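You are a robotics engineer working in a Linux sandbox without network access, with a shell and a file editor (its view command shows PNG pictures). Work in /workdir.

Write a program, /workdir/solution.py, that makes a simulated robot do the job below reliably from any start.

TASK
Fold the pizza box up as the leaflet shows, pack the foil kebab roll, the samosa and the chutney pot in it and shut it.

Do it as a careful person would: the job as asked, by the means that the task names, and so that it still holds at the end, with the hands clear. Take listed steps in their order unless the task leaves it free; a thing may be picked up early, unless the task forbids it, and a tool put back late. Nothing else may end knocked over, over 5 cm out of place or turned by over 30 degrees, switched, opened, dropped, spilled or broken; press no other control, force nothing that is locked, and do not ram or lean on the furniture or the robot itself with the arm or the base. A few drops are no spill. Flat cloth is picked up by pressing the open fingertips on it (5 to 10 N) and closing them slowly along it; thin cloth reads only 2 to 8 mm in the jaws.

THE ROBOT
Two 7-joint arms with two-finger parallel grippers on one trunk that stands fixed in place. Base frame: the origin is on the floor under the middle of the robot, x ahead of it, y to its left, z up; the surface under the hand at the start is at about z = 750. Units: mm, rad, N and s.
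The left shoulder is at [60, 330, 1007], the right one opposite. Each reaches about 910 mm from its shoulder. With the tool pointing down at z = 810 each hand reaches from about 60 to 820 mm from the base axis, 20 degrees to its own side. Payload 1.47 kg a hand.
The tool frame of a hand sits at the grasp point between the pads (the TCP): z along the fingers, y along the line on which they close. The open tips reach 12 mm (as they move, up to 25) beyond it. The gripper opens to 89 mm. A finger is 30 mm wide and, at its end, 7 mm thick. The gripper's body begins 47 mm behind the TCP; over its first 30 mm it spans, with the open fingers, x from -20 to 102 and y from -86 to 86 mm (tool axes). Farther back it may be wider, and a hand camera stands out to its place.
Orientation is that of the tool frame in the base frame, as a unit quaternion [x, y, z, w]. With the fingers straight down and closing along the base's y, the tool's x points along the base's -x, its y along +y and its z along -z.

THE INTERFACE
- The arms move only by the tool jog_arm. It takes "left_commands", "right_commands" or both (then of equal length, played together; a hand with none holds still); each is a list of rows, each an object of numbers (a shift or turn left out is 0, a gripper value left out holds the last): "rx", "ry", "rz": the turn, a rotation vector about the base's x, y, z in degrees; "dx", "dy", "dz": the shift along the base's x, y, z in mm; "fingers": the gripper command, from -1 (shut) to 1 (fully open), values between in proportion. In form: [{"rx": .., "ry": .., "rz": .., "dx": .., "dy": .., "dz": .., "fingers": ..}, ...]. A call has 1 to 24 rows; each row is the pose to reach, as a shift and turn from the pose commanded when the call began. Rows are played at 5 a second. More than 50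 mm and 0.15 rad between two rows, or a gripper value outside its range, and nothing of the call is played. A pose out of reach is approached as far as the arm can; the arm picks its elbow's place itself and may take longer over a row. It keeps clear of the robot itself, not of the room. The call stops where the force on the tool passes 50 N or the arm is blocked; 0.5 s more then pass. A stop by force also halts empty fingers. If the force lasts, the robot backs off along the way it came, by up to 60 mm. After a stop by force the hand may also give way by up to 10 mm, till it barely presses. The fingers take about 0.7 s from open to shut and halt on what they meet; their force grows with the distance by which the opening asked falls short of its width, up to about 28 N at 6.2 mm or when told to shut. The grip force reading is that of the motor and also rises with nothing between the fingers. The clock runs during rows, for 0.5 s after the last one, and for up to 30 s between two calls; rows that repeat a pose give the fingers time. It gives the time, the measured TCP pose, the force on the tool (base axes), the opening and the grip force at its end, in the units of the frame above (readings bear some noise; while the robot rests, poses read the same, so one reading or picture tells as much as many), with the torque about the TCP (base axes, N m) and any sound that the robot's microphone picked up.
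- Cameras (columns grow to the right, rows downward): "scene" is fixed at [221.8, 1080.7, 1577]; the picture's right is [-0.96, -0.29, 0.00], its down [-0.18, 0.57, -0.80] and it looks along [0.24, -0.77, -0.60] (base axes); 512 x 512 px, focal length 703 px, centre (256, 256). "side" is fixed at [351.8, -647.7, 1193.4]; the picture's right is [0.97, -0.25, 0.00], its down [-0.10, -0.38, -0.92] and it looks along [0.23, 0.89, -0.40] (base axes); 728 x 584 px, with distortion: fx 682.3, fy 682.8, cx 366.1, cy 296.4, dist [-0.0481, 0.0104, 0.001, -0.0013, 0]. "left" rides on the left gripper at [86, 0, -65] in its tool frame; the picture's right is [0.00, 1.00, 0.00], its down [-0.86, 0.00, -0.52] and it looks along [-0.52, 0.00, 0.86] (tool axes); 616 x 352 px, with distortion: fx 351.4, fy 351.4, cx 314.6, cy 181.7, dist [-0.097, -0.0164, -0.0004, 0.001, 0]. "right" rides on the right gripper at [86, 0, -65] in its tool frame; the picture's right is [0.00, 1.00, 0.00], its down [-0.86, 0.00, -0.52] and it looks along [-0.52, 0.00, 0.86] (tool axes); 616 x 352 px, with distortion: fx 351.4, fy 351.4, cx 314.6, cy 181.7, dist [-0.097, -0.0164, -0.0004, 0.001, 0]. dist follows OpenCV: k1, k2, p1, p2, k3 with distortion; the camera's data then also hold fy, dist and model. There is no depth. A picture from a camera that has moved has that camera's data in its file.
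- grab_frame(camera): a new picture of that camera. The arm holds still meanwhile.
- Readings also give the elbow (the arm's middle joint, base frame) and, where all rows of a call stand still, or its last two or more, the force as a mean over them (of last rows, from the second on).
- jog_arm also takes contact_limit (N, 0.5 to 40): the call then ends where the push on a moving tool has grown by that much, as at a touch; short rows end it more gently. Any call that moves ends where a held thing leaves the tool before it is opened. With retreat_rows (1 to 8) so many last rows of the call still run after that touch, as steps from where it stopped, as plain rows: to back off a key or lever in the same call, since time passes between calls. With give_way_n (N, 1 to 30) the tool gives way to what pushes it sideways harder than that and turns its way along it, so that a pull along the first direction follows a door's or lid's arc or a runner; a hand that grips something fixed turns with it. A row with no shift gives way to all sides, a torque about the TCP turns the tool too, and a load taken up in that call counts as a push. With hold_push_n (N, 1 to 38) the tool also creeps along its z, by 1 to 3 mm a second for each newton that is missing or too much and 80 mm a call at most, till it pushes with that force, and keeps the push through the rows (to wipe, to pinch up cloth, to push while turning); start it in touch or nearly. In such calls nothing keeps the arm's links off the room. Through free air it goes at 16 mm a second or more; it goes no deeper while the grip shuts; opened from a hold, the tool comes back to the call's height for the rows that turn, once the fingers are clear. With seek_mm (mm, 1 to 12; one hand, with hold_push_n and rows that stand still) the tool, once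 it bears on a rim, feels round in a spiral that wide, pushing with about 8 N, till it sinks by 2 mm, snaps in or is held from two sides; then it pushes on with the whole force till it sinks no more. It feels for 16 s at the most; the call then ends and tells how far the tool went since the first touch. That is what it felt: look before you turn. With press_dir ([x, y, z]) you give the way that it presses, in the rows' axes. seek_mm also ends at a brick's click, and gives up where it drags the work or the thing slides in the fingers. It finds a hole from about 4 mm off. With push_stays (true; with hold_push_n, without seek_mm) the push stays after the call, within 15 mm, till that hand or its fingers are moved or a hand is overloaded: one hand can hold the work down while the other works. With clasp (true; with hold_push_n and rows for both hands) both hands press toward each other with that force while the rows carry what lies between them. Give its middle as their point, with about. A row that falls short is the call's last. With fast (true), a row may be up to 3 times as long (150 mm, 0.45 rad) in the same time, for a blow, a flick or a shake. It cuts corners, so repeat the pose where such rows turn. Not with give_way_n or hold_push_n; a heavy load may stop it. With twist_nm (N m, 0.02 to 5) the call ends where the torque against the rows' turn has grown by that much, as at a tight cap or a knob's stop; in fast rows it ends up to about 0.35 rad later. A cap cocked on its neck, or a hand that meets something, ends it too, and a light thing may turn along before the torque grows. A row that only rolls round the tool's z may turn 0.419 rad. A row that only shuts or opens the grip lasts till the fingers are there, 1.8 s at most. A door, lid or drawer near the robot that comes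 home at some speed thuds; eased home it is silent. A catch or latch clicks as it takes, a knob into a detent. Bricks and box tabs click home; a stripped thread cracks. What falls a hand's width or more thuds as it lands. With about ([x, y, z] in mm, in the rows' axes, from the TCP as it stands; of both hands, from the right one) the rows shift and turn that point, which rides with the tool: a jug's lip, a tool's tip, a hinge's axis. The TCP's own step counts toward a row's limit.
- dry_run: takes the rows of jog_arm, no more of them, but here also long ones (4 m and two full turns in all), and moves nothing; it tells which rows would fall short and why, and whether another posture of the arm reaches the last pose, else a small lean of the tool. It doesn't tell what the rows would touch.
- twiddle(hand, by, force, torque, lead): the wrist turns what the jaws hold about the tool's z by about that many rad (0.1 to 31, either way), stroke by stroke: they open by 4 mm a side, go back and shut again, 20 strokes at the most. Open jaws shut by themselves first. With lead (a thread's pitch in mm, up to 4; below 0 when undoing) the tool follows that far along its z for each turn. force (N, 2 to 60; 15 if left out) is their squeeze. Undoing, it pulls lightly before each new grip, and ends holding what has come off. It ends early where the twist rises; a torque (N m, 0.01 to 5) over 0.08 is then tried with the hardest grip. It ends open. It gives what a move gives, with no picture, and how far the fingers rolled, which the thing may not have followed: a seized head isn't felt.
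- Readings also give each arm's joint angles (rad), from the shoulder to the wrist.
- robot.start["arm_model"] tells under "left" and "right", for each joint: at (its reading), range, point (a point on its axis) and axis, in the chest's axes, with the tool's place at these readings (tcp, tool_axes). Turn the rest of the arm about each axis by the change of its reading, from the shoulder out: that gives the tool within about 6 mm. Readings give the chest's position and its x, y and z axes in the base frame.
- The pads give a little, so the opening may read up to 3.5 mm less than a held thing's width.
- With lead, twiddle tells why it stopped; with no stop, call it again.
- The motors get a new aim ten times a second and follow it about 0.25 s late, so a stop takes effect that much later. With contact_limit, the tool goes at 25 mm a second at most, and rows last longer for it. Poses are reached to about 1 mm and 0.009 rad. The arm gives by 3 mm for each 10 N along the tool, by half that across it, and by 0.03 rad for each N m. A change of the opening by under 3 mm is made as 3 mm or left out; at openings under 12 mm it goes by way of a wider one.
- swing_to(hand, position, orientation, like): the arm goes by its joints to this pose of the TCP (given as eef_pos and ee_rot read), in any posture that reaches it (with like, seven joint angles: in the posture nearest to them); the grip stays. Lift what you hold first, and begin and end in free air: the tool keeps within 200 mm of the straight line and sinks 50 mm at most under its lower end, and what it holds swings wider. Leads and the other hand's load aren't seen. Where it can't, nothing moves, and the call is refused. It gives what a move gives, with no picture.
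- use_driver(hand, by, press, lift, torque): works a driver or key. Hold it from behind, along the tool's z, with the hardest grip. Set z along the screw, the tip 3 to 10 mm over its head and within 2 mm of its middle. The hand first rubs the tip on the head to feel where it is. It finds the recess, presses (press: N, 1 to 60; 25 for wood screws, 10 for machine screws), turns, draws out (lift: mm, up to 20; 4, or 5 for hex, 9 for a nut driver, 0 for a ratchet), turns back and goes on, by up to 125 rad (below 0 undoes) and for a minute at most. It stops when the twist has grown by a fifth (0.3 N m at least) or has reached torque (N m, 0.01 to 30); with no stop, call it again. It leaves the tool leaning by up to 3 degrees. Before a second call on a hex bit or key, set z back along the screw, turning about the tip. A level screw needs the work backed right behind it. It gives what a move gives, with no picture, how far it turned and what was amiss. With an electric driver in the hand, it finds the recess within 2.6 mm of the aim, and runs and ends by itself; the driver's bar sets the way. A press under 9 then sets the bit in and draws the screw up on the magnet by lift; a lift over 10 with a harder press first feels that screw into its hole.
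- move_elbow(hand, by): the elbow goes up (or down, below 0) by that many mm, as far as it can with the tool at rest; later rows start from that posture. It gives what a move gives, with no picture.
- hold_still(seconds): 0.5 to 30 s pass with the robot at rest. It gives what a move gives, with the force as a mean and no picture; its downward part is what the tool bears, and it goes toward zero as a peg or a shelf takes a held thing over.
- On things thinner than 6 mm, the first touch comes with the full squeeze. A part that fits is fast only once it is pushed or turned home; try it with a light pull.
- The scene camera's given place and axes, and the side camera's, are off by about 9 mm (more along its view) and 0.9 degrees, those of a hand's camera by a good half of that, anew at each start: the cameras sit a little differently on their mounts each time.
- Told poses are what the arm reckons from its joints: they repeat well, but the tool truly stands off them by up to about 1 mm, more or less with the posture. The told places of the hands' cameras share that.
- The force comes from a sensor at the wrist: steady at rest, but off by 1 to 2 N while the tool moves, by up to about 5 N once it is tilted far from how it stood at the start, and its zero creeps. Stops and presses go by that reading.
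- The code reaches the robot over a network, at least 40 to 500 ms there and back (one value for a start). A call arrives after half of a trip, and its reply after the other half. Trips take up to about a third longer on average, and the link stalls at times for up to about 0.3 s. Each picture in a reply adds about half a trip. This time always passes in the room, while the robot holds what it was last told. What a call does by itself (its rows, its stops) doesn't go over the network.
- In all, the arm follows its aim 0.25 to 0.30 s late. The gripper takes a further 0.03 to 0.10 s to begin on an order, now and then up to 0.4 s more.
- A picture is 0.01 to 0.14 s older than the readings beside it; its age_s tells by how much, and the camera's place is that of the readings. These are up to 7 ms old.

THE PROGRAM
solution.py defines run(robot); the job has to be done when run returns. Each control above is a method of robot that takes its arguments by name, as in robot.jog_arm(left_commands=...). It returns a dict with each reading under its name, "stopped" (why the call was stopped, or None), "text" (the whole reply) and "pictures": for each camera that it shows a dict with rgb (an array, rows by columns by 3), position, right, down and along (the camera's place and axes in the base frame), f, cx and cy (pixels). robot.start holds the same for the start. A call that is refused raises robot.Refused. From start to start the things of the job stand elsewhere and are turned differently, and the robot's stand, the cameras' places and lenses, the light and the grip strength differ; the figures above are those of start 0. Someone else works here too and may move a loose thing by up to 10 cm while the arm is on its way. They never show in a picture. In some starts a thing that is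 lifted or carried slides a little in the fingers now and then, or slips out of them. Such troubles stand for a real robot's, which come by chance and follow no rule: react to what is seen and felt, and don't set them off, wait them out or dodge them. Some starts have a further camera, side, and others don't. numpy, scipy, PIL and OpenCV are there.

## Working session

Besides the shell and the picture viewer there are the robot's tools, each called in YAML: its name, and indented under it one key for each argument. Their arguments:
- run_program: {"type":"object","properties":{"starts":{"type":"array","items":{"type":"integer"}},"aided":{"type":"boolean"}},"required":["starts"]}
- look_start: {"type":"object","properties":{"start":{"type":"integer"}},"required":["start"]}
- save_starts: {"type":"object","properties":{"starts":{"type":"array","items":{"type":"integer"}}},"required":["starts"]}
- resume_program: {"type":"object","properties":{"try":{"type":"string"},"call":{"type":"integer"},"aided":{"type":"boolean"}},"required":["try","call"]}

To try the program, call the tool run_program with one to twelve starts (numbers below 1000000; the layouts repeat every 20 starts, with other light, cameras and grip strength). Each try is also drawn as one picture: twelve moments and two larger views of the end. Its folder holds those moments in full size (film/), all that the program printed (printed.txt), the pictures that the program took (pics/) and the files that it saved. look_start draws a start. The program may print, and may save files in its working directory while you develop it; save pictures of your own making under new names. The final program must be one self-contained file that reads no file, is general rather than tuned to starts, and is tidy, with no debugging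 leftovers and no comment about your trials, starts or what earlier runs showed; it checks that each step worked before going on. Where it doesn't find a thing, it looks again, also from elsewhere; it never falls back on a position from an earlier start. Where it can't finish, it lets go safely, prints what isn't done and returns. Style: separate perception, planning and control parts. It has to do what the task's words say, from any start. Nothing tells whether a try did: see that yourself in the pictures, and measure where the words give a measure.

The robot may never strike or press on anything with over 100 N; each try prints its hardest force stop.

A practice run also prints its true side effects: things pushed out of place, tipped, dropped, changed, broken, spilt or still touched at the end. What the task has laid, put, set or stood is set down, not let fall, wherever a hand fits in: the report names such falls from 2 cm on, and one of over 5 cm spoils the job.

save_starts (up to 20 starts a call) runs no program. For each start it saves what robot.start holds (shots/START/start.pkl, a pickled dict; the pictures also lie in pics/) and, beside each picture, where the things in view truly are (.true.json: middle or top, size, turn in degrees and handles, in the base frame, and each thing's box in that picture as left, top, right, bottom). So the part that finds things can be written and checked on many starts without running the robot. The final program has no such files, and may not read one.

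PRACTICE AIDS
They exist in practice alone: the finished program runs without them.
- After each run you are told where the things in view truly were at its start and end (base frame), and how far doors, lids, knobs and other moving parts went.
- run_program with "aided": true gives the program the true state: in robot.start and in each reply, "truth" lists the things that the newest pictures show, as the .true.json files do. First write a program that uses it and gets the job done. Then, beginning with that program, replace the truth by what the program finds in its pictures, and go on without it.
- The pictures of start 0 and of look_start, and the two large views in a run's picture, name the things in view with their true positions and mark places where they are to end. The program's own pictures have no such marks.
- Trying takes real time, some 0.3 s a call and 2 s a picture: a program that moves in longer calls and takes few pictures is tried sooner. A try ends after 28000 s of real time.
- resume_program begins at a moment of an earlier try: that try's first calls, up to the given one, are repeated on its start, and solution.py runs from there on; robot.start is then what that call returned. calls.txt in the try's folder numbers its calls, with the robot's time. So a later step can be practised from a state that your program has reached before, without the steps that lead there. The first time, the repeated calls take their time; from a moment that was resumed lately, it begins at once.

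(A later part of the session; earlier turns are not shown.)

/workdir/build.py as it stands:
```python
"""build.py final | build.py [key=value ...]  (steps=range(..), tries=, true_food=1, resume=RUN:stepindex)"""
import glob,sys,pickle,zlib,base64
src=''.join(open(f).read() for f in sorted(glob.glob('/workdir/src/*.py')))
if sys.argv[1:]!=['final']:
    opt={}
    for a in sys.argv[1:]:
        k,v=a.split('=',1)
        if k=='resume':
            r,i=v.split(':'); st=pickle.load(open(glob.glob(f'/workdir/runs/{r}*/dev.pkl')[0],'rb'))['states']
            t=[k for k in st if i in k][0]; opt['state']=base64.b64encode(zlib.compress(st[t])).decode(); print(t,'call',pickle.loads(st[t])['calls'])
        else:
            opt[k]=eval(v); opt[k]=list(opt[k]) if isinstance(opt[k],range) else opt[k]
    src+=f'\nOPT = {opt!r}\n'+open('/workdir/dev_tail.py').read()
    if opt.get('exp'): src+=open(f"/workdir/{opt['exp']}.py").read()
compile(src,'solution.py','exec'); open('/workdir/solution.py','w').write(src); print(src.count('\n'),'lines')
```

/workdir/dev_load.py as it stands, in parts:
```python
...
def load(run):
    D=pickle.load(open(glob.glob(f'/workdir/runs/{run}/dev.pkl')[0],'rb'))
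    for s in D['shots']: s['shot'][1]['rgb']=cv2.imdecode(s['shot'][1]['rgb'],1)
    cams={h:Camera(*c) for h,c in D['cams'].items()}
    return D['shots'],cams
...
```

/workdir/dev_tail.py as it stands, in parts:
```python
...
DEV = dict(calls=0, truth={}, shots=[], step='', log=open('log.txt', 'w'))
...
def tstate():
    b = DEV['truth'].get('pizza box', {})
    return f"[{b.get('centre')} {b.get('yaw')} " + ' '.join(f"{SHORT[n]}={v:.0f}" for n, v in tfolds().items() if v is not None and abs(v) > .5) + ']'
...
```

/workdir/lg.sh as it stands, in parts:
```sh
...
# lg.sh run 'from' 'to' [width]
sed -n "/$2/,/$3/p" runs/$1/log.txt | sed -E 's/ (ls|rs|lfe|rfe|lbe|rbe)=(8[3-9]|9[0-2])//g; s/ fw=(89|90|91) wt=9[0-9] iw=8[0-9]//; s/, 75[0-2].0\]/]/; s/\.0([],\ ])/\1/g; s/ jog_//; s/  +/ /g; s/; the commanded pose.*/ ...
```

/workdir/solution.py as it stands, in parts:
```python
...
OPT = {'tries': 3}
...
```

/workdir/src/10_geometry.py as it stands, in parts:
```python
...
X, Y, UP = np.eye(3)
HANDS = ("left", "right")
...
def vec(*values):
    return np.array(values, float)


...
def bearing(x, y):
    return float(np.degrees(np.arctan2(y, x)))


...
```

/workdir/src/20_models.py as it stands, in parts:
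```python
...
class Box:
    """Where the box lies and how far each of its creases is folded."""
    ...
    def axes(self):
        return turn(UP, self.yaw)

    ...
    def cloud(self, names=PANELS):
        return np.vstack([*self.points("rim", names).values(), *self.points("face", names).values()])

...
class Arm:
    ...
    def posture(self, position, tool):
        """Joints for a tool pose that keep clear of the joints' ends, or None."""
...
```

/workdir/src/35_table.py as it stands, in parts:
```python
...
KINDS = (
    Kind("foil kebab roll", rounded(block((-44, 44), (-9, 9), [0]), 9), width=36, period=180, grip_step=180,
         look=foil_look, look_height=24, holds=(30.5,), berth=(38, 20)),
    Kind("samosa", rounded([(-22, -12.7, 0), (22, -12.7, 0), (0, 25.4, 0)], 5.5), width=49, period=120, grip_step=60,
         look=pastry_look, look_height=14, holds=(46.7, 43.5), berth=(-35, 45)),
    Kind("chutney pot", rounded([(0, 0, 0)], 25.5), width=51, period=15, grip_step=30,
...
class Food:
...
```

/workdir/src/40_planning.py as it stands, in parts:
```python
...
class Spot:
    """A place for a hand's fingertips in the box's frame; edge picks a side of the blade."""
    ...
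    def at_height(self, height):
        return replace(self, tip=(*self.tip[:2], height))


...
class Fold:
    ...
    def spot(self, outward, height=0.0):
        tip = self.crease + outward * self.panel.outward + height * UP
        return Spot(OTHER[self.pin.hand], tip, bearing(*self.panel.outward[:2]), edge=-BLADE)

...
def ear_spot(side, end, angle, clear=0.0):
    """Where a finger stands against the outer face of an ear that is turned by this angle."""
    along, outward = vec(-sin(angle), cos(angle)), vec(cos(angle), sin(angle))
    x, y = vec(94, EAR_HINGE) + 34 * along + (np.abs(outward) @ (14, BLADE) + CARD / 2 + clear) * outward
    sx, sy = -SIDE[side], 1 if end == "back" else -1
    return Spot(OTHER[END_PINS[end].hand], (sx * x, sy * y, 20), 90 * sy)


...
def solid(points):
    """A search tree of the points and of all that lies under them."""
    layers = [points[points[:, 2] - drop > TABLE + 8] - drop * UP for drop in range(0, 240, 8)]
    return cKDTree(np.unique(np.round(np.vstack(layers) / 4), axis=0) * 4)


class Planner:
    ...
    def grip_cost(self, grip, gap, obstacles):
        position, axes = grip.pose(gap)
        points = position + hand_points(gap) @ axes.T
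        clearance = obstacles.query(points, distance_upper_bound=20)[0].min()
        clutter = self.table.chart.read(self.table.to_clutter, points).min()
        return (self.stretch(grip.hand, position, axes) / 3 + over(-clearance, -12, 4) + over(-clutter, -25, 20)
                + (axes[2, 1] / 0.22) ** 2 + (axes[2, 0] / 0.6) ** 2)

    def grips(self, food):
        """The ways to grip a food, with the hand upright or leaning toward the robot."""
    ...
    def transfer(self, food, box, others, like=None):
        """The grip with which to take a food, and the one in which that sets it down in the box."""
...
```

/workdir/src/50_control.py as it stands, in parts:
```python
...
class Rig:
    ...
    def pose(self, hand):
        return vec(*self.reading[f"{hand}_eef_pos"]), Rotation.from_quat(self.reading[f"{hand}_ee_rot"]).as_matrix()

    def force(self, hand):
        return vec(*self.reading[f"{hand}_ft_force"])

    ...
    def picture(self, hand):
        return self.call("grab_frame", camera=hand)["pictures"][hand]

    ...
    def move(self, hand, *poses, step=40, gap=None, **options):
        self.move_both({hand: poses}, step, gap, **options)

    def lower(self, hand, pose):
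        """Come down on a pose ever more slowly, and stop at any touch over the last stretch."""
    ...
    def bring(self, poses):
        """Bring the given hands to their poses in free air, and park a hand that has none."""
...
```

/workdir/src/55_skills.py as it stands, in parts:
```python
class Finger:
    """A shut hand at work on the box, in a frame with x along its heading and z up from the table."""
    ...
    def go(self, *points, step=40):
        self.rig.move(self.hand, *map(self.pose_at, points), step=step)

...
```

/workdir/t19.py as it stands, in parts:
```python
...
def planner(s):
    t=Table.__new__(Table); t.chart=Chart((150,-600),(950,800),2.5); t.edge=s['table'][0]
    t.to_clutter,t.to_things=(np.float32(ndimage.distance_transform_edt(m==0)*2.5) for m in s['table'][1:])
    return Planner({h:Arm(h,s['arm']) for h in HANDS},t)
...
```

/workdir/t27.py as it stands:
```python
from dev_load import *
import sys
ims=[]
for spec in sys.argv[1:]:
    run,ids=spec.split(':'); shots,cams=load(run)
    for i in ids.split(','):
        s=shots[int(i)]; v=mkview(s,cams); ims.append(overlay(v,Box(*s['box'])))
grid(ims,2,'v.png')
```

```bash
cd /workdir && for r in 43 76; do sed -n '/STEP fold the back/,/SETBACK/p' runs/075_start$r/log.txt | grep -v "swin\|SETB" | sed -E 's/ jog_//; s/  +/ /g; s/; the commanded.*//; s/\.0([],\ ])/\1/g; s/ lfe=[-0-9./]* / /; s/ rfe=[-0-9./]* / /' | cut -c1-175 | tail -n +3 | head -16; echo; done; sed -n '/STEP shut/,/SETBACK/p' runs/075_start71/log.txt | grep -v "swin\|SETB" | sed -E 's/ jog_//; s/  +/ /g; s/ ls=.*iw=8.//; s/g0.0\/[0-9.]*//g' | cut -c1-190
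```

```text
FIT 16 q=0.86 err 0.4 0.8 -0.7 ls=90/89.7 lbe=-40/-38.1 rs=93/93.7 rbe=-41/-41.2
 # 115 216.4 r [440.9 83.5 873.6] F[0.3 0.2 0.3] g0.0/23.1 [[440, 107, 751] 1 ls=90 rs=94 lbe=-38 rbe=-41]
 # 116 219.5 r [441.3 83.4 815.6] F[0.2 0.3 0.4] g0.0/22.6 [[440, 107, 751] 1 ls=90 rs=94 lbe=-38 rbe=-41]
 # 117 222.8 r [441.8 82.9 784.1] F[0.1 0.6 0.3] g0.0/22.6 [[440, 107, 751] 1 ls=90 rs=94 lbe=-38 rbe=-41]
 # 118 225.5 r [439.5 83. 780.5] F[-0.3 1.3 16.1] g0.0/22.2 [[440, 107, 751] 1 ls=90 rs=94 lbe=-38 rbe=-41]
FIT 17 q=0.85 err 0.6 0.3 -0.5 ls=90/89.7 lbe=-39/-38.1 rs=94/93.7 rbe=-42/-41.2
 # 120 227.5 l [577.4 193.9 884.8] F[-0.2 0.1 -0.2] g0.0/22.9 (r F[-0.5 1.1 16.5]) [[440, 107, 751] 1 ls=90 rs=94 lbe=-38 rbe=-41]
 # 121 230.7 l [577.3 193.8 826.7] F[0. 0.2 0. ] g0.0/22.7 (r F[-0.3 1.1 16.4]) [[440, 107, 751] 1 ls=90 rs=94 lbe=-38 rbe=-41]
 # 122 234.8 l [577.8 194. 794.9] F[0.1 0.2 0. ] g0.0/22.5 (r F[-0.2 1.2 16.3]) [[440, 107, 751] 1 ls=90 rs=94 lbe=-38 rbe=-41]
 # 123 237.6 l [511.7 235. 798.4] F[-0.7 -0.6 0.3] g0.0/22.4 (r F[-1.1 0.3 2.3]) [[436, 105, 751] 2 ls=90 rs=91 lbe=-38 rbe=45] stopped in row 11 (right hand): the force on th

FIT 16 q=0.87 err -0.2 -1 0.3 ls=90/89.8 lbe=-40/-39 rs=93/93.9 rbe=-42/-41.0
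 # 113 237.2 r [436.7 65. 873.8] F[ 0.3 0. -0.1] g0.0/17.6 [[435, 90, 751] 4 ls=90 rs=94 lbe=-39 rbe=-41]
 # 114 240.3 r [436.6 65.2 815.6] F[0.3 0.1 0. ] g0.0/16.9 [[435, 90, 751] 4 ls=90 rs=94 lbe=-39 rbe=-41]
 # 115 243.8 r [436.4 65.1 784. ] F[ 0.3 0.1 -0.2] g0.0/16.8 [[435, 90, 751] 4 ls=90 rs=94 lbe=-39 rbe=-41]
 # 116 246.8 r [436. 64.5 780.8] F[ 0.7 0.8 15.4] g0.0/18.2 [[435, 90, 751] 4 ls=90 rs=94 lbe=-39 rbe=-41]
FIT 17 q=0.85 err 1 -1.3 0.5 ls=89/89.8 lbe=-41/-39 rs=95/93.9 rbe=-42/-41.0
 # 118 249.3 l [566.6 183.1 884.4] F[ 0. -0.6 0.1] g0.0/19.2 (r F[ 0.7 0.8 16. ]) [[435, 90, 751] 4 ls=90 rs=94 lbe=-39 rbe=-41]
 # 119 253.3 l [567.3 183. 826.7] F[ 0. -0.3 0.1] g0.0/19.6 (r F[ 0.6 0.9 15.4]) [[435, 90, 751] 4 ls=90 rs=94 lbe=-39 rbe=-41]
 # 120 256.9 l [567.6 183.4 794.6] F[-0.5 -0.4 0.1] g0.0/19.3 (r F[ 0.5 0.5 15.6]) [[435, 90, 751] 4 ls=90 rs=94 lbe=-39 rbe=-41]
 # 121 260.7 l [491.4 162.2 793.8] F[-2.4 1.2 0. ] g0.0/20 (r F[-3.7 -7.3 18.7]) [[425, 77, 751] 8 ls=90 rs=83 lbe=-39 rbe=172 fw=1]
 # 122 264.1 hold (r F[-3. -6.7 18.3]) [[425, 77, 751] 8 ls=90 rs=83 lbe=-39 rbe=172 fw=1]
 # 123 266.2 l [484.2 195.2 794.9] F[ 0.1 -0.5 0.3] g0.0/19 (r F[-2.9 -6.5 18.2]) [[426, 77, 751] 8 ls=90 rs=83 lbe=-39 rbe=99 fw=1]
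 # 124 269 l [494.2 215.8 794.9] F[ 0.3 -0.7 0. ] g0.0/19 (r F[-2.8 -6.5 18.2]) [[426, 77, 751] 8 ls=90 rs=83 lbe=-39 rbe=99 fw=1]
 # 125 271.1 l [494.7 216.2 859.7] F[ 0. -0.6 -0.1] g0.0/19.2 (r F[-2.7 -6. 17.8]) [[426, 77, 751] 8 ls=90 rs=83 lbe=-39 rbe=99 fw=1]
 # 126 272.7 l [535.8 223.9 944.2] F[-0.5 -0.6 0.1] g0.0/19.6 (r F[-2.7 -6.2 17.8]) [[426, 77, 751] 8 ls=90 rs=83 lbe=-39 rbe=99 fw=1]
FIT 18 q=0.05 err 6.2 24 -10 ls=89/89.7 lbe=-41/-38.8 rs=95/82.8 rbe=86/99.1

STEP shut the lid call 560 cpu 26
 # 564 986.5 l [447.9 307.6 938.5] F[0.5 0.2 0. ]  r [179.3 186.4 938.5] F[-0.2 0.6 -0.1]  [[422.0, 5.0, 751.0] 24.0 bw=27 l=-1 lf=99 llw=46 rlw=50]
FIT 68 q=0.67 err 0.5 1.1 0.6 rlw=52/49.8 lf=95/99.1 llw=47/45.9 bw=29/26.9 l=-2/-0.9
 # 567 990.7 l [447.7 305.7 873.4] F[0.6 0.2 0. ]  r [179.7 182. 873.2] F[-0.3 1. 0.4]  [[422.0, 5.0, 751.0] 24.0 bw=27 l=-1 lf=99 llw=46 rlw=50]
 # 568 992.2 l [422.8 293.8 874.1] F[2.4 1.1 0.3]  r [204.7 193.3 873.1] F[-2.6 0.5 0.3]  [[422.0, 4.0, 751.0] 24.0 bw=25 l=-1 lf=99 llw=67 rlw=72]
 # 569 993.7 l [410.9 289.6 874.3] F[ 5.2 3.1 -0.2]  r [216. 198.8 873.8] F[-4.6 -1.8 1.2]  [[422.0, 4.0, 752.0] 24.0 bw=24 l=-1 lf=99 llw=88 rlw=94]
 # 570 998.2 l [467. 165.1 962.3] F[4.5 2.3 1.7]  r [273. 75.6 961.6] F[-5.2 -0.9 0.7]  [[423.0, 1.0, 751.0] 24.0 bw=65 l=9 lf=99 llw=93 rlw=91]
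FIT 70 q=0.88 err 0.7 -0.9 0.2 bw=65/64.7 l=9/9.1
 # 573 1002.3 l [513.3 61.9 939.7] F[3.8 2.3 1. ]  r [319.6 -27.3 938.6] F[-4. -0.4 0.5]  [[423.0, 1.0, 751.0] 24.0 bw=65 l=22 lf=99 llw=94 rlw=92]
FIT 72 q=0.83 err 0.4 -1.2 0.4 bw=89/64.7 l=24/21.9
 # 576 1005.0 l [526.4 32. 907.2] F[4.6 1.8 0. ]  r [333. -58.1 906.5] F[-4.3 0. 1. ]  [[423.0, 1.0, 751.0] 25.0 bw=65 l=41 lf=99 llw=93 rlw=92]
FIT 74 q=0.82 err 0.4 -1.4 -0.6 bw=87/64.7 l=45/41.0
 # 579 1008.3 l [537.3 9. 836.9] F[3.7 1.5 0.9]  r [343.1 -81.4 835.7] F[-3.8 -0.6 0.2]  [[423.0, 1.0, 751.0] 25.0 bw=65 l=72 lf=99 llw=92 rlw=92]
FIT 76 q=0.47 err -0.9 -0.5 -1.1 bw=86/64.7 l=79/72.2
FIT 76 q=0.37 err 0.4 -0.8 0.8 bw=88/64.7 l=79/72.2
```

```bash
cd /workdir && cat > e1.py <<'E'
def experiment(job):
    rig=job.rig; rig.aim={h:rig.pose(h) for h in HANDS}; rig.pressing['right']=-UP
    box=Box(*OPT['box'])
    for a in np.linspace(-59,158,15):
        rig.move('left',ear_spot('right','back',a).pose(box),step=14)
        print(round(a),rig.pose('left')[0],rig.force('left'),rig.pose('right')[0],rig.force('right'),tstate()[:90])
E
python3 build.py "exp='e1'" "box=(436,88.7,4.5)" "resume=075_start76:fold the back"; python3 t27.py 075_start76:17,18 075_start54:68,70
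```

```text
fold the back ears in call 106
2069 lines
```

resume_program:
  try: "075_start76"
  call: 120
  aided: true

```text
start 76: the program ran to its end; ended at 274 s after 15 calls; force stops 0; side effects: pizza box is still touched; pizza box right back ear is still touched; picture: runs/076_start76/film.png
truly, at the start (base frame, mm): pizza box middle [477.0, -36.0, 751.0], turned 24.0 degrees; foil kebab roll middle [684.0, -3.0, 764.0], turned 77.0 degrees; pizza box inside top [476.0, -35.0, 753.0], turned 24.0 degrees; samosa middle [639.0, 243.0, 764.0], turned 158.0 degrees; chutney pot middle [695.0, -126.0, 764.0], turned -148.0 degrees; pizza box right lid wing middle [477.0, 231.0, 751.0], turned to 0.0 degrees (shut 90.0, open 0.0); pizza box lid middle [380.0, 185.0, 751.0], turned to 0.0 degrees (shut 90.0, open 0.0); pizza box lid flap middle [335.0, 289.0, 751.0], turned to 0.0 degrees (shut 90.0, open 0.0); pizza box right back ear middle [536.0, 124.0, 751.0], turned to 0.0 degrees (shut 90.0, open 0.0); pizza box back wall middle [427.0, 77.0, 751.0], turned to -0.0 degrees (shut 90.0, open 0.0); pizza box left side middle [369.0, -84.0, 751.0], turned to 0.0 degrees (shut 90.0, open 0.0); pizza box left front ear middle [418.0, -196.0, 751.0], turned to -0.0 degrees (shut 90.0, open 0.0); tumbler middle [630.0, 395.0, 796.0], turned -90.0 degrees; toothpick holder middle [379.0, -261.0, 764.0], turned -46.0 degrees; pizza box left lid wing middle [280.0, 145.0, 751.0], turned to 0.0 degrees (shut 90.0, open 0.0); holder cap middle [354.0, -284.0, 764.0], turned -49.0 degrees
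truly, at the end (base frame, mm): pizza box middle [432.0, 88.0, 751.0], turned 5.0 degrees; foil kebab roll middle [684.0, -3.0, 764.0], turned 77.0 degrees; pizza box inside top [432.0, 90.0, 753.0], turned 5.0 degrees; samosa middle [639.0, 243.0, 764.0], turned 158.0 degrees; chutney pot middle [695.0, -126.0, 764.0], turned -148.0 degrees; pizza box right back ear middle [509.0, 162.0, 779.0], turned to 157.8 degrees (shut 90.0, open 0.0); pizza box right side middle [526.0, 97.0, 778.0], turned to 83.9 degrees (shut 90.0, open 0.0); pizza box left side middle [341.0, 80.0, 778.0], turned to 89.8 degrees (shut 90.0, open 0.0); pizza box back wall middle [421.0, 211.0, 751.0], turned to 0.0 degrees (shut 90.0, open 0.0); pizza box front wall middle [444.0, -35.0, 752.0], turned to 0.2 degrees (shut 90.0, open 0.0); pizza box wall top middle [447.0, -64.0, 752.0], turned to -0.0 degrees (shut 90.0, open 0.0); pizza box left front ear middle [334.0, -38.0, 778.0], turned to -39.0 degrees (shut 90.0, open 0.0); pizza box right front ear middle [556.0, -16.0, 776.0], turned to -41.0 degrees (shut 90.0, open 0.0); pizza box inner wall middle [449.0, -94.0, 752.0], turned to -0.0 degrees (shut 90.0, open 0.0); pizza box left back ear middle [312.0, 193.0, 778.0], turned to -39.0 degrees (shut 90.0, open 0.0); pizza box right lid wing middle [517.0, 342.0, 752.0], turned to 0.0 degrees (shut 90.0, open 0.0)
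truly, parts that move: pizza box right lid wing turns from 90 (shut) to 0 (open) degrees: 0 at the start, 0 to 0 on the way, 0 at the end; pizza box lid turns from 90 (shut) to 0 (open) degrees: 0 at the start, -0.1 to 0.1 on the way, -0 at the end; pizza box lid flap turns from 90 (shut) to 0 (open) degrees: 0 at the start, 0 to 0 on the way, 0 at the end; pizza box right back ear turns from 90 (shut) to 0 (open) degrees: 0 at the start, -76.1 to 157.9 on the way, 157.8 at the end; pizza box back wall turns from 90 (shut) to 0 (open) degrees: -0 at the start, -0.1 to 0.1 on the way, 0 at the end; pizza box left side turns from 90 (shut) to 0 (open) degrees: 0 at the start, 0 to 159.5 on the way, 89.8 at the end; pizza box left front ear turns from 90 (shut) to 0 (open) degrees: -0 at the start, -73.4 to -0 on the way, -39 at the end; pizza box left lid wing turns from 90 (shut) to 0 (open) degrees: 0 at the start, 0 to 0 on the way, 0 at the end
-59 [563.  190.7 793.8] [ 0.  -0.2 -0.1] [435.6  64.5 780.7] [ 0.4  0.4 16.1] [[435.0, 90.0, 751.0] 4.0 ls=90 rs=94 lfe=-39 rfe=-41 lbe=-39 rbe=-41]
-44 [560.5 201.2 794. ] [-0.1 -0.4  0.3] [435.6  64.5 780.7] [ 0.5  0.3 15.9] [[435.0, 90.0, 751.0] 4.0 ls=90 rs=94 lfe=-39 rfe=-41 lbe=-39 rbe=-41]
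-28 [555.1 211.7 794.3] [-0.2 -0.7  0.1] [435.6  64.5 780.7] [ 0.6  0.3 16. ] [[435.0, 90.0, 751.0] 4.0 ls=90 rs=94 lfe=-39 rfe=-41 lbe=-39 rbe=-40]
-12 [545.6 220.  794.2] [ 0.2 -0.8  0.2] [435.6  64.5 780.7] [ 0.6  0.5 15.1] [[435.0, 90.0, 751.0] 4.0 ls=90 rs=94 lfe=-39 rfe=-41 lbe=-39 rbe=-24]
3 [534.3 225.2 793.4] [ 0.3 -0.2  0.1] [435.6  64.5 780.7] [ 0.5  0.6 15.6] [[435.0, 90.0, 751.0] 4.0 ls=90 rs=94 lfe=-39 rfe=-41 lbe=-39 rbe=-7]
18 [527.1 227.9 793.6] [ 0.4 -0.8  0.1] [435.6  64.5 780.7] [ 0.4  0.6 15.9] [[435.0, 90.0, 751.0] 4.0 ls=90 rs=94 lfe=-39 rfe=-41 lbe=-39 rbe=4]
34 [518.  229.2 793.9] [ 0.7 -0.2  0.3] [435.6  64.5 780.7] [ 0.6  0.7 15.4] [[435.0, 90.0, 751.0] 4.0 ls=90 rs=94 lfe=-39 rfe=-41 lbe=-39 rbe=19]
50 [510.6 227.6 795.2] [4.3 0.6 0.3] [435.3  64.4 780.7] [ 0.   0.1 16.4] [[435.0, 90.0, 752.0] 4.0 ls=90 rs=94 lfe=-39 rfe=-41 lbe=-39 rbe=30]
65 [500.1 222.7 796. ] [3.1 2.2 2.1] [433.9  63.3 781. ] [-2.2 -2.6 18.6] [[432.0, 88.0, 751.0] 5.0 ls=90 rs=93 lfe=-39 rfe=-41 lbe=-39 rbe=43]
80 [489.8 211.1 793.7] [ 0.2  0.8 -0.5] [433.9  63.3 781. ] [-2.3 -2.1 17.5] [[432.0, 88.0, 751.0] 5.0 ls=90 rs=92 lfe=-39 rfe=-41 lbe=-39 rbe=76]
96 [485.7 200.9 794.4] [0.6 0.8 0. ] [433.9  63.3 781. ] [-2.3 -2.4 17.8] [[432.0, 88.0, 751.0] 5.0 ls=90 rs=92 lfe=-39 rfe=-41 lbe=-39 rbe=97]
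112 [482.5 192.1 793.5] [-0.4  1.  -0.2] [433.9  63.3 781. ] [-2.3 -2.2 17.3] [[432.0, 88.0, 751.0] 5.0 ls=90 rs=92 lfe=-39 rfe=-41 lbe=-39 rbe=115]
127 [481.9 182.9 794.1] [-0.4  0.6  0.3] [433.9  63.3 781. ] [-2.1 -2.1 17.6] [[432.0, 88.0, 751.0] 5.0 ls=90 rs=91 lfe=-39 rfe=-41 lbe=-39 rbe=127]
142 [485.7 171.9 794.1] [-0.7  0.1  1.1] [433.9  63.3 781. ] [-2.4 -2.3 18. ] [[432.0, 88.0, 751.0] 5.0 ls=90 rs=87 lfe=-39 rfe=-41 lbe=-39 rbe=143]
158 [492.2 162.9 793.9] [-0.7  0.1  0.4] [433.9  63.3 781. ] [-2.1 -2.  17.7] [[432.0, 88.0, 751.0] 5.0 ls=90 rs=84 lfe=-39 rfe=-41 lbe=-39 rbe=158]
```

View /workdir/v.png

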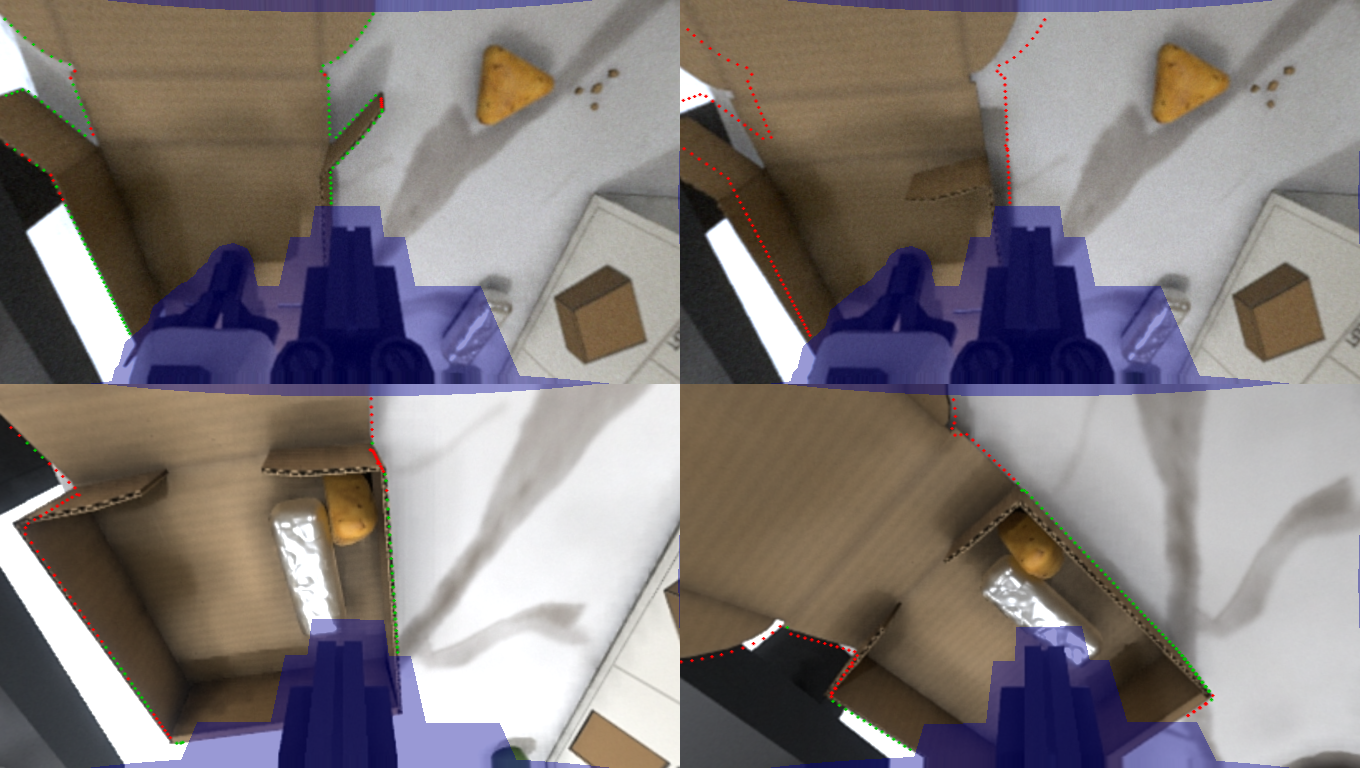

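```bash
cd /workdir && grep "# 504 " runs/075_start54/log.txt | sed 's/.*rlw=49\]//' | cut -c1-330; cat > t28.py <<'E'
from dev_load import *
from t19 import planner
import sys
D=pickle.load(open('runs/075_start54/dev.pkl','rb')); s=pickle.loads(D['states']['pack the samosa']); P=planner(s); box=Box(*s['box'])
K={k.name:k for k in KINDS}; foods={n:Food(K[n],*f) for n,f in s['foods'].items()}; food=foods['samosa']; others=[f for f in foods.values() if f is not food]
obstacles = solid(np.vstack([box.cloud(), *(other.cloud() for other in others)]))
def d(g): return f"{g.hand} head {bearing(*g.axes[:2,0]):.0f} z{g.axes[2].round(2)}"
for f in (food,Food(food.kind,vec(637,126,750),45),Food(food.kind,vec(636.5,127,750),43)):
  takes=sorted(((P.grip_cost(g,71,obstacles),g) for g in P.grips(f)),key=lambda p:p[0])
  for c,g in takes[:3]+[t for t in takes if t[1].hand=='right'][:2]: print(round(c,2),d(g),P.arms[g.hand].posture(*g.pose(49)))
  t,p=P.transfer(f,box,others); print('->',d(t),d(p),f.centre,f.yaw)
E
python3 t28.py
```

```text
 right hand out of reach, approached as far as the arm can: row 5 (row 5: joint 7 at its end (1 is at the shoulder); short by 5.0 mm and 0.07 rad) stopped in row 5 (right hand): the held thing left the tool; the commanded pose is now the measured one
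0.16 left head 165 z[-0.21 -0.01 -0.98] [-0.2   0.71  0.6   1.81 -0.67  0.6  -2.62]
0.19 left head 165 z[-0.14 -0.01 -0.99] [-0.17  0.74  0.6   1.74 -0.61  0.7  -2.68]
0.19 left head 165 z[-0.2   0.05 -0.98] [-0.17  0.71  0.6   1.79 -0.76  0.66 -2.54]
0.28 right head -135 z[-0.27 -0.03 -0.96] [ 0.08  1.35  1.2   1.15 -1.35  1.09 -2.74]
0.35 right head -135 z[-0.21 -0.02 -0.98] [ 0.15  1.37  1.2   1.01 -1.29  1.18 -2.81]
-> right head -135 z[-0.14 -0.02 -0.99] right head -22 z[-0.14 -0.02 -0.99] [641.5 129.  750. ] 45.0
0.09 left head -135 z[ 0.  0. -1.] [-0.14  0.8   0.6   1.61 -0.54  0.91 -1.7 ]
0.09 left head 165 z[-0.14 -0.01 -0.99] [-0.17  0.73  0.6   1.75 -0.61  0.7  -2.67]
0.1 left head -135 z[-0.05 -0.05 -1.  ] [-0.16  0.75  0.6   1.69 -0.59  0.81 -1.65]
0.25 right head -135 z[-0.27 -0.03 -0.96] [ 0.06  1.34  1.2   1.18 -1.35  1.08 -2.72]
0.28 right head -135 z[-0.21 -0.02 -0.98] [ 0.13  1.36  1.2   1.06 -1.29  1.17 -2.79]
-> right head -135 z[-0.14 -0.02 -0.99] right head -22 z[-0.14 -0.02 -0.99] [637. 126. 750.] 45
0.06 left head -137 z[ 0.  0. -1.] [-0.15  0.79  0.6   1.61 -0.54  0.91 -1.74]
0.07 left head -137 z[-0.05 -0.05 -1.  ] [-0.16  0.75  0.6   1.7  -0.59  0.81 -1.69]
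0.11 left head 163 z[-0.14 -0.01 -0.99] [-0.17  0.73  0.6   1.76 -0.61  0.7  -2.7 ]
0.25 right head -137 z[-0.27 -0.02 -0.96] [ 0.06  1.34  1.2   1.18 -1.35  1.08 -2.69]
0.28 right head -137 z[-0.21 -0.02 -0.98] [ 0.13  1.36  1.2   1.06 -1.29  1.17 -2.76]
-> left head -137 z[-0.1  -0.09 -0.99] left head -22 z[-0.1  -0.09 -0.99] [636.5 127.  750. ] 43
```

```bash
cd /workdir && cat > e1.py <<'E'
def experiment(job):
    rig=job.rig
    for kind in KINDS:
        food=job.watch.foods[kind.name]; hand='left' if food.centre[1]>0 else 'right'
        box=Box(*food.centre[:2],0); spot=Spot(hand,(0,0,0),0,0)
        rig.bring({hand:spot.at_height(120).pose(box)}); rig.picture(hand)
        f=Finger(rig,box,spot); f.lower((0,0,36)); t0=DEV['truth'][kind.name]['centre']
        for _ in range(10):
            f.go(f.aim-1.5*UP)
            if f.force[2]>OPT['n']: break
        print(kind.name,f.tip,f.force)
        for k in range(3):
            f.go(f.aim+vec(-12,0,0),step=4); t=DEV['truth'][kind.name]; print('  ',f.tip,f.force,np.subtract(t['centre'],t0),t['yaw'],t['tilt'])
        f.go(f.aim+60*UP,step=10); rig.picture(hand);  t=DEV['truth'][kind.name]; print('  end',np.subtract(t['centre'],t0),t['yaw'],t['tilt'])
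E
python3 build.py "exp='e1'" n=2.5 "resume=075_start61:pack the foil"
```

```text
pack the foil kebab roll call 437
2077 lines
```

```bash
cd /workdir && wc -l src/*.py && cat src/40_planning.py
```

```text
   91 src/10_geometry.py
  237 src/20_models.py
  245 src/30_perception.py
  161 src/35_table.py
  321 src/40_planning.py
  188 src/50_control.py
   93 src/52_watch.py
  284 src/55_skills.py
  361 src/60_job.py
 1981 total


# ======================================================================================
# Planning
# ======================================================================================

HOVER, FOOD_HOVER = 170.0, 150.0      # the fingertips' heights for looks at the box and at a food
NO_SHIFT = np.zeros((1, 3))


@dataclass
class Spot:
    """A place for a hand's fingertips in the box's frame; edge picks a side of the blade."""
    hand: str
    tip: tuple
    heading: float
    lean: float = 0.0
    edge: float = 0.0

    def pose(self, box, gap=0.0):
        axes = pointing_down(box.yaw + self.heading, self.lean)
        return tcp_for(box.at(self.tip), axes, gap, self.edge), axes

    def at_height(self, height):
        return replace(self, tip=(*self.tip[:2], height))


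def pin_spot(hand, x, y, lean=25):
    """Where a hand pins the card down, leaning to its own side to leave the other hand room."""
    return Spot(hand, (x, y, CARD), 90 * SIDE[hand], lean, BLADE)


@dataclass
class Fold:
    """A flap that one hand folds, at a place along its crease, while the other pins the card.

    The pin pushes toward the flap by `brace` of its force. Card springs back, so the flap is
    folded to `over` in order to stay at about `rest`; that hand then leans away from the pin.
    """
    name: str
    along: float
    pin: Spot
    brace: float
    over: float
    rest: float
    lean: float = 0.0

    @property
    def panel(self):
        return PANELS[self.name]

    @property
    def crease(self):
        outward = np.abs(self.panel.outward)
        return self.panel.crease * outward + (X + Y - outward) * self.along

    def spot(self, outward, height=0.0):
        tip = self.crease + outward * self.panel.outward + height * UP
        return Spot(OTHER[self.pin.hand], tip, bearing(*self.panel.outward[:2]), edge=-BLADE)

    def pairs(self):
        """Where the two hands are together: over the card, at the flap's end, and with the flap folded over."""
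        length = self.panel.length
        start, end = self.spot(length + 6), self.spot((length - 7) * cos(self.over), (length - 7) * sin(self.over))
        return [(self.pin.at_height(HOVER), start.at_height(HOVER)), (self.pin, start),
                (self.pin, replace(end, lean=self.lean))]


def side_fold(side, hand):
    """The fold of a side wall while this hand pins the base."""
    return Fold(f"{side} side", -5 * SIDE[hand], pin_spot(hand, 40 * SIDE[side], 5 * SIDE[hand]), 0.27, 159, 93, 10)


# The wings are left leaning outward: pressing on the side walls, they are what keeps the lid shut.
LID_FLAPS = (Fold("right wing", 260, pin_spot("right", -15, 245), 0.28, 98, 49),
             Fold("flap", 0, pin_spot("right", 0, 225), 0.28, 168, 100),
             Fold("left wing", 260, pin_spot("right", 15, 245), 0.28, 98, 49))
END_PINS = {"back": pin_spot("right", 0, -30, 20), "front": pin_spot("left", 0, 20, 18)}
FRONT = Fold("front wall", 0, END_PINS["front"], 0.2, 90, 90)
FAR_PIN = pin_spot("left", 0, 60, 22)      # leaves room for wide open jaws at the front
FRONT_PANELS, FRONT_LENGTH = ("front wall", "wall top", "inner wall"), 111.0
LID_PIN = pin_spot("right", -20, 10, 8)
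LID_LENGTH = FLAP_HINGE - LID_HINGE
# Stretches of the lid's way over: the back wall's fold, the lid's, and the fingers' place along the lid.
# As the lid comes upright they bear down along it, which keeps the loose tray from sliding.
SHUTTING = (((38, 0, 140), (50, 0, 140), (60, 0, 140), (67, 2, 139), (74, 4, 138)),
            ((80, 7, 137), (86, 11, 136), (91, 16, 135.5), (94, 23, 135.5)),
            ((93, 33, 135.5), (92, 45, 135.5)),
            ((91, 58, 135.5), (90, 70, 135.5), (90, 79, 135.5)))
CLASP_END = SHUTTING[-1][-1]


def ear_spot(side, end, angle, clear=0.0):
    """Where a finger stands against the outer face of an ear that is turned by this angle."""
    along, outward = vec(-sin(angle), cos(angle)), vec(cos(angle), sin(angle))
    x, y = vec(94, EAR_HINGE) + 34 * along + (np.abs(outward) @ (14, BLADE) + CARD / 2 + clear) * outward
    sx, sy = -SIDE[side], 1 if end == "back" else -1
    return Spot(OTHER[END_PINS[end].hand], (sx * x, sy * y, 20), 90 * sy)


def wall_spot(side, height=20.0):
    """Where the left hand grips a side wall."""
    return Spot("left", (-SIDE[side] * SIDE_HINGE, 0, height), -90)


def lid_point(back, lid, along, under):
    """A point along the lid and off its inner face, in the box's frame."""
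    hinge = vec(0, END_HINGE + (LID_HINGE - END_HINGE) * cos(back), CARD / 2 + (LID_HINGE - END_HINGE) * sin(back))
    return hinge + turn(X, back + lid) @ vec(0, along, under)


def wing_spot(back, out=0.0, off=0.0):
    """Where the left hand holds the right wing as the back wall stands at this angle."""
    lean = back - 38
    tip = lid_point(back, 0, 95, 20.5) + out * X - off * pointing_down(-90, lean)[:, 2]
    return Spot("left", tip + 86 * X, -90, lean)


def clasp_spot(hand, back, lid, along, half_width=85.5, lift=0.0):
    """Where a finger bears on its wing from outside: the left hand's on the far one."""
    tip = lid_point(back, lid, along, 15) + vec(SIDE[hand] * half_width, 0, lift)
    return Spot(hand, tip, 0 if hand == "left" else 180, 12, -BLADE)


# The outermost places of the two hands together in each stage of the work.
TRAY_WORK = [(FRONT.pin, FRONT.spot(FRONT_LENGTH + 6)),
             *((pin, ear_spot(side, end, angle, 8))
               for side in HANDS for end, pin in END_PINS.items() for angle in (-60, 30))]
LID_WORK = [*(pair for fold in LID_FLAPS for pair in fold.pairs()), (LID_PIN, wing_spot(0)), (LID_PIN, wing_spot(76))]
CLASP_WORK = [tuple(clasp_spot(hand, *place) for hand in HANDS)
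              for place in ((26, 0, 140, 128, 70), SHUTTING[1][-1], (*CLASP_END, 105))]


def over(value, limit, scale):
    return np.maximum(0, (value - limit) / scale) ** 2


@dataclass
class Grip:
    """A hand's hold on a food: the point on the table under the grip, and the tool's axes."""
    hand: str
    point: np.ndarray
    axes: np.ndarray

    def pose(self, gap, lift=0.0, back=0.0):
        """The pose with the lower finger just over the table, lifted, and drawn back along the fingers."""
        low = 3.5 + np.abs(self.axes[2, :2]) @ (BLADE, gap / 2 + 7)
        middle = self.point + UP * (FOOD_HEIGHT / 2 + lift)
        tip = middle + self.axes[:, 2] * ((low - FOOD_HEIGHT / 2) / self.axes[2, 2] - back)
        return tcp_for(tip, self.axes, gap), self.axes


def solid(points):
    """A search tree of the points and of all that lies under them."""
    layers = [points[points[:, 2] - drop > TABLE + 8] - drop * UP for drop in range(0, 240, 8)]
    return cKDTree(np.unique(np.round(np.vstack(layers) / 4), axis=0) * 4)


class Planner:
    """Chooses where on the table the box is worked on, and how the foods are gripped."""

    # The least distances between the middles of the two arms' links: upper arm (0), forearm (1), wrist (2).
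    APART = {(0, 2): 184, (2, 0): 184, (1, 2): 128, (2, 1): 128, (2, 2): 98}

    def __init__(self, arms, table):
        self.arms, self.table = arms, table

    def free(self, points):
        return self.table.chart.read(self.table.to_things, points)

    def stretch(self, hand, position, axes):
        """The cost of a tool pose at the edge of the arm's reach or close to an arm's foot."""
        away = position - 247 * axes[:, 2] - self.arms[hand].shoulder
        axial = away @ axes[:, 2]
        wrist = np.hypot(axial, np.sqrt((away ** 2).sum(-1) - axial ** 2) - 76)
        cost = over(wrist, 580, 40) + over(wrist, 625, 4) + over(-wrist, -210, 20)
        for part, arm in itertools.product((vec(110, 0, -76), vec(0, 0, -150)), self.arms.values()):
            cost += over(-np.linalg.norm((position + axes @ part - arm.shoulder)[..., :2], axis=-1), -165, 20)
        return cost

    def card_cost(self, box, shifts=NO_SHIFT):
        """The cost of the box, moved by each of the shifts, touching things or leaving the table."""
        rim = np.vstack(list(box.points("rim").values()))[::3]
        rim = rim[rim[:, 2] < TABLE + 60]
        nearest = box.at(PANELS["base"].corners)[:, 0].min() + shifts[:, 0]
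        return over(-self.free(rim + shifts[:, None]).min(1), -18, 7) + over(self.table.edge + 12, nearest, 5)

    def place_cost(self, box, work, shifts=NO_SHIFT):
        """The cost of doing the work with the box moved by each of the shifts, but for the arms' postures."""
        cost = self.card_cost(box, shifts) + (box.yaw / 30) ** 2 + over(box.x + shifts[:, 0], self.table.edge + 110, 50)
        reach, crowd, overhang = [], [], [0 * cost]
        for spot in itertools.chain(*work):
            position, axes = spot.pose(box)
            reach.append(self.stretch(spot.hand, position + shifts, axes))
            if spot.tip[2] < 45:
                crowd.append(over(-self.free(position + 24 * axes[:, 2] + shifts), -38, 8))
                camera = position + axes @ vec(92, 0, -62) + shifts
                overhang.append(over(-self.table.chart.read(self.table.to_clutter, camera), -80, 80))
        return cost + np.max(reach, 0) + np.max(crowd + [0 * cost], 0) + np.sum(overhang, 0)

    def pair_cost(self, box, pair):
        """The cost of both hands at their spots at once: joints near their ends, arms near each other."""
        arms = [self.arms[spot.hand] for spot in pair]
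        postures = [arm.posture(*spot.pose(box)) for arm, spot in zip(arms, pair)]
        if any(joints is None for joints in postures):
            return 30
        first, second = map(Arm.links, arms, postures)
        apart = min(cdist(first[a], second[b]).min() - least for (a, b), least in self.APART.items())
        return over(-apart, 0, 5) + over(-min(map(Arm.room, arms, postures)), -0.3, 0.1)

    def cost(self, box, work):
        return self.place_cost(box, work)[0] + max(self.pair_cost(box, pair) for pair in work)

    def place(self, box, work):
        """The box at the best place for some work; where it is, if that is nearly as good."""
        shifts, yaws = block(self.table.edge + np.arange(100, 220, 8), np.arange(-260, 300, 8), [0]), range(0, 25, 4)
        places = np.vstack([shifts + (0, 0, yaw) for yaw in yaws])
        bounds = np.hstack([self.place_cost(replace(box, x=0, y=0, yaw=yaw), work, shifts) for yaw in yaws])
        best, least = box, self.cost(box, work) - 0.6
        for _ in range(30):
            if bounds.min() >= least:
                break
            place = places[bounds.argmin()]
            moved = Box(*place, box.folds)
            cost = self.cost(moved, work)
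            if cost < least:
                best, least = moved, cost
            bounds[np.linalg.norm((places - place) * [1, 1, 5], axis=1) < 22] = np.inf
        return best

    def side_in_place(self, box, sides):
        """Of these sides the one that is best folded where the box lies, with the best hands for it."""
        return min((side_fold(side, hand) for side in sides for hand in HANDS),
                   key=lambda fold: self.cost(box, fold.pairs()) + 1.5 * (fold.name == "right side"))

    def route(self, box, goal):
        """Places of the box on a way to the goal that keeps it clear of the things."""
        start, end = vec(box.x, box.y, box.yaw), vec(goal.x, goal.y, goal.yaw)

        def way(via):
            return [Box(*place, box.folds) for a, b in ((start, via), (via, end)) for place in np.linspace(a, b, 6)[1:]]

        def cost(via):
            near = sum(self.card_cost(place)[0] for place in way(via))
            return near + 0.02 * (norm((via - start) * [1, 1, 4]) + norm((end - via) * [1, 1, 4]))

        vias = [start + (end - start) * shares + aside
                for shares in block((0, 0.5, 1), (0, 0.5, 1), (0, 0.5, 1)) for aside in (0, 40 * Y)]
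        return way(min(vias, key=cost))

    def grip_cost(self, grip, gap, obstacles):
        position, axes = grip.pose(gap)
        points = position + hand_points(gap) @ axes.T
        clearance = obstacles.query(points, distance_upper_bound=20)[0].min()
        clutter = self.table.chart.read(self.table.to_clutter, points).min()
        return (self.stretch(grip.hand, position, axes) / 3 + over(-clearance, -12, 4) + over(-clutter, -25, 20)
                + (axes[2, 1] / 0.22) ** 2 + (axes[2, 0] / 0.6) ** 2)

    def grips(self, food):
        """The ways to grip a food, with the hand upright or leaning toward the robot."""
        for hand, heading in itertools.product(HANDS, food.yaw + np.arange(0, 360, food.kind.grip_step)):
            across = turn(UP, heading)[:, 1]
            spread = (food.outline() - food.centre) @ across
            point = food.centre + across * (spread.min() + spread.max()) / 2
            yield Grip(hand, point, pointing_down(heading))
            for lean, way in itertools.product(range(4, 33, 4), (X, food.centre - self.arms[hand].shoulder)):
                yield Grip(hand, point, turn(np.cross(way, UP), lean) @ pointing_down(heading))

    def berth(self, kind, box, others):
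        """The food's own place in the box, or the nearest one that the others leave free."""
        shifts = block(np.arange(-80, 81, 5), np.arange(-80, 81, 5), [0])
        places = [Food(kind, box.at(vec(*kind.berth, CARD) + shift), box.yaw + 90) for shift in shifts]
        taken = cKDTree(np.vstack([box.points("rim", ["base"])["base"], *(other.cloud() for other in others)])[:, :2])

        def cost(place):
            room = taken.query(place.spine()[:, :2])[0].min() - kind.width / 2
            return over(-room, -14, 4) + norm(box.local(place.centre)[:2] - kind.berth) / 25

        return min((place for place in places if place.lies_in(box)), key=cost).centre

    def carriage(self, take, put, box):
        """The points over which a food is carried round the raised lid, and how high."""
        cloud = box.cloud()

        def height(way):
            path = np.vstack([np.linspace(a, b, 16) for a, b in zip(way, way[1:])])
            return cloud[cKDTree(path[:, :2]).query(cloud[:, :2])[0] < 60, 2].max() - TABLE + 18

        beside = [box.at((x, box.local(put.point)[1], 0)) for x in (-185, 185)]
        ways = [(take.point, via, put.point) for via in ((take.point + put.point) / 2, *beside)]
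        way = min(ways, key=lambda way: height(way) + 0.05 * (norm(way[1] - way[0]) + norm(way[2] - way[1])))
        return [replace(take, point=way[0]), replace(take, point=way[1]), put], max(height(way), WALL + 21)

    def transfer(self, food, box, others, like=None):
        """The grip with which to take a food, and the one in which that sets it down in the box."""
        kind = food.kind
        obstacles = solid(np.vstack([box.cloud(), *(other.cloud() for other in others)]))

        def take_cost(grip):
            changed = like is not None and (grip.hand != like.hand or norm(turn_between(grip.axes, like.axes)) > 0.28)
            return self.grip_cost(grip, kind.wide, obstacles) + 2 * changed

        takes = sorted(((take_cost(grip), grip) for grip in self.grips(food)), key=lambda pair: pair[0])
        turns = wrap(box.yaw + 90 - food.yaw + np.arange(0, 360, 180 if kind.period == 180 else 30))
        berth = self.berth(kind, box, others)
        best, least = None, 30
        for cost, take in takes[:60]:
            arm = self.arms[take.hand]
            joints = arm.posture(*take.pose(kind.width)) if cost < least else None
            if joints is None or arm.posture(*take.pose(kind.width, back=FOOD_HOVER)) is None:
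                continue
            for angle in turns[np.abs(turns) <= 120]:
                spin = turn(UP, angle)
                put = Grip(take.hand, berth + spin @ (take.point - food.centre), spin @ take.axes)
                total = cost + self.grip_cost(put, kind.width + 12, obstacles) + (angle / 180) ** 2
                ends = arm.posture(*put.pose(kind.width)) if total < least else None
                if ends is not None and abs(ends[6] - joints[6]) < 2.8:
                    best, least = (take, put), total
        if best is None:
            raise Setback(f"there is no way to grip the {kind.name}")
        return best
```

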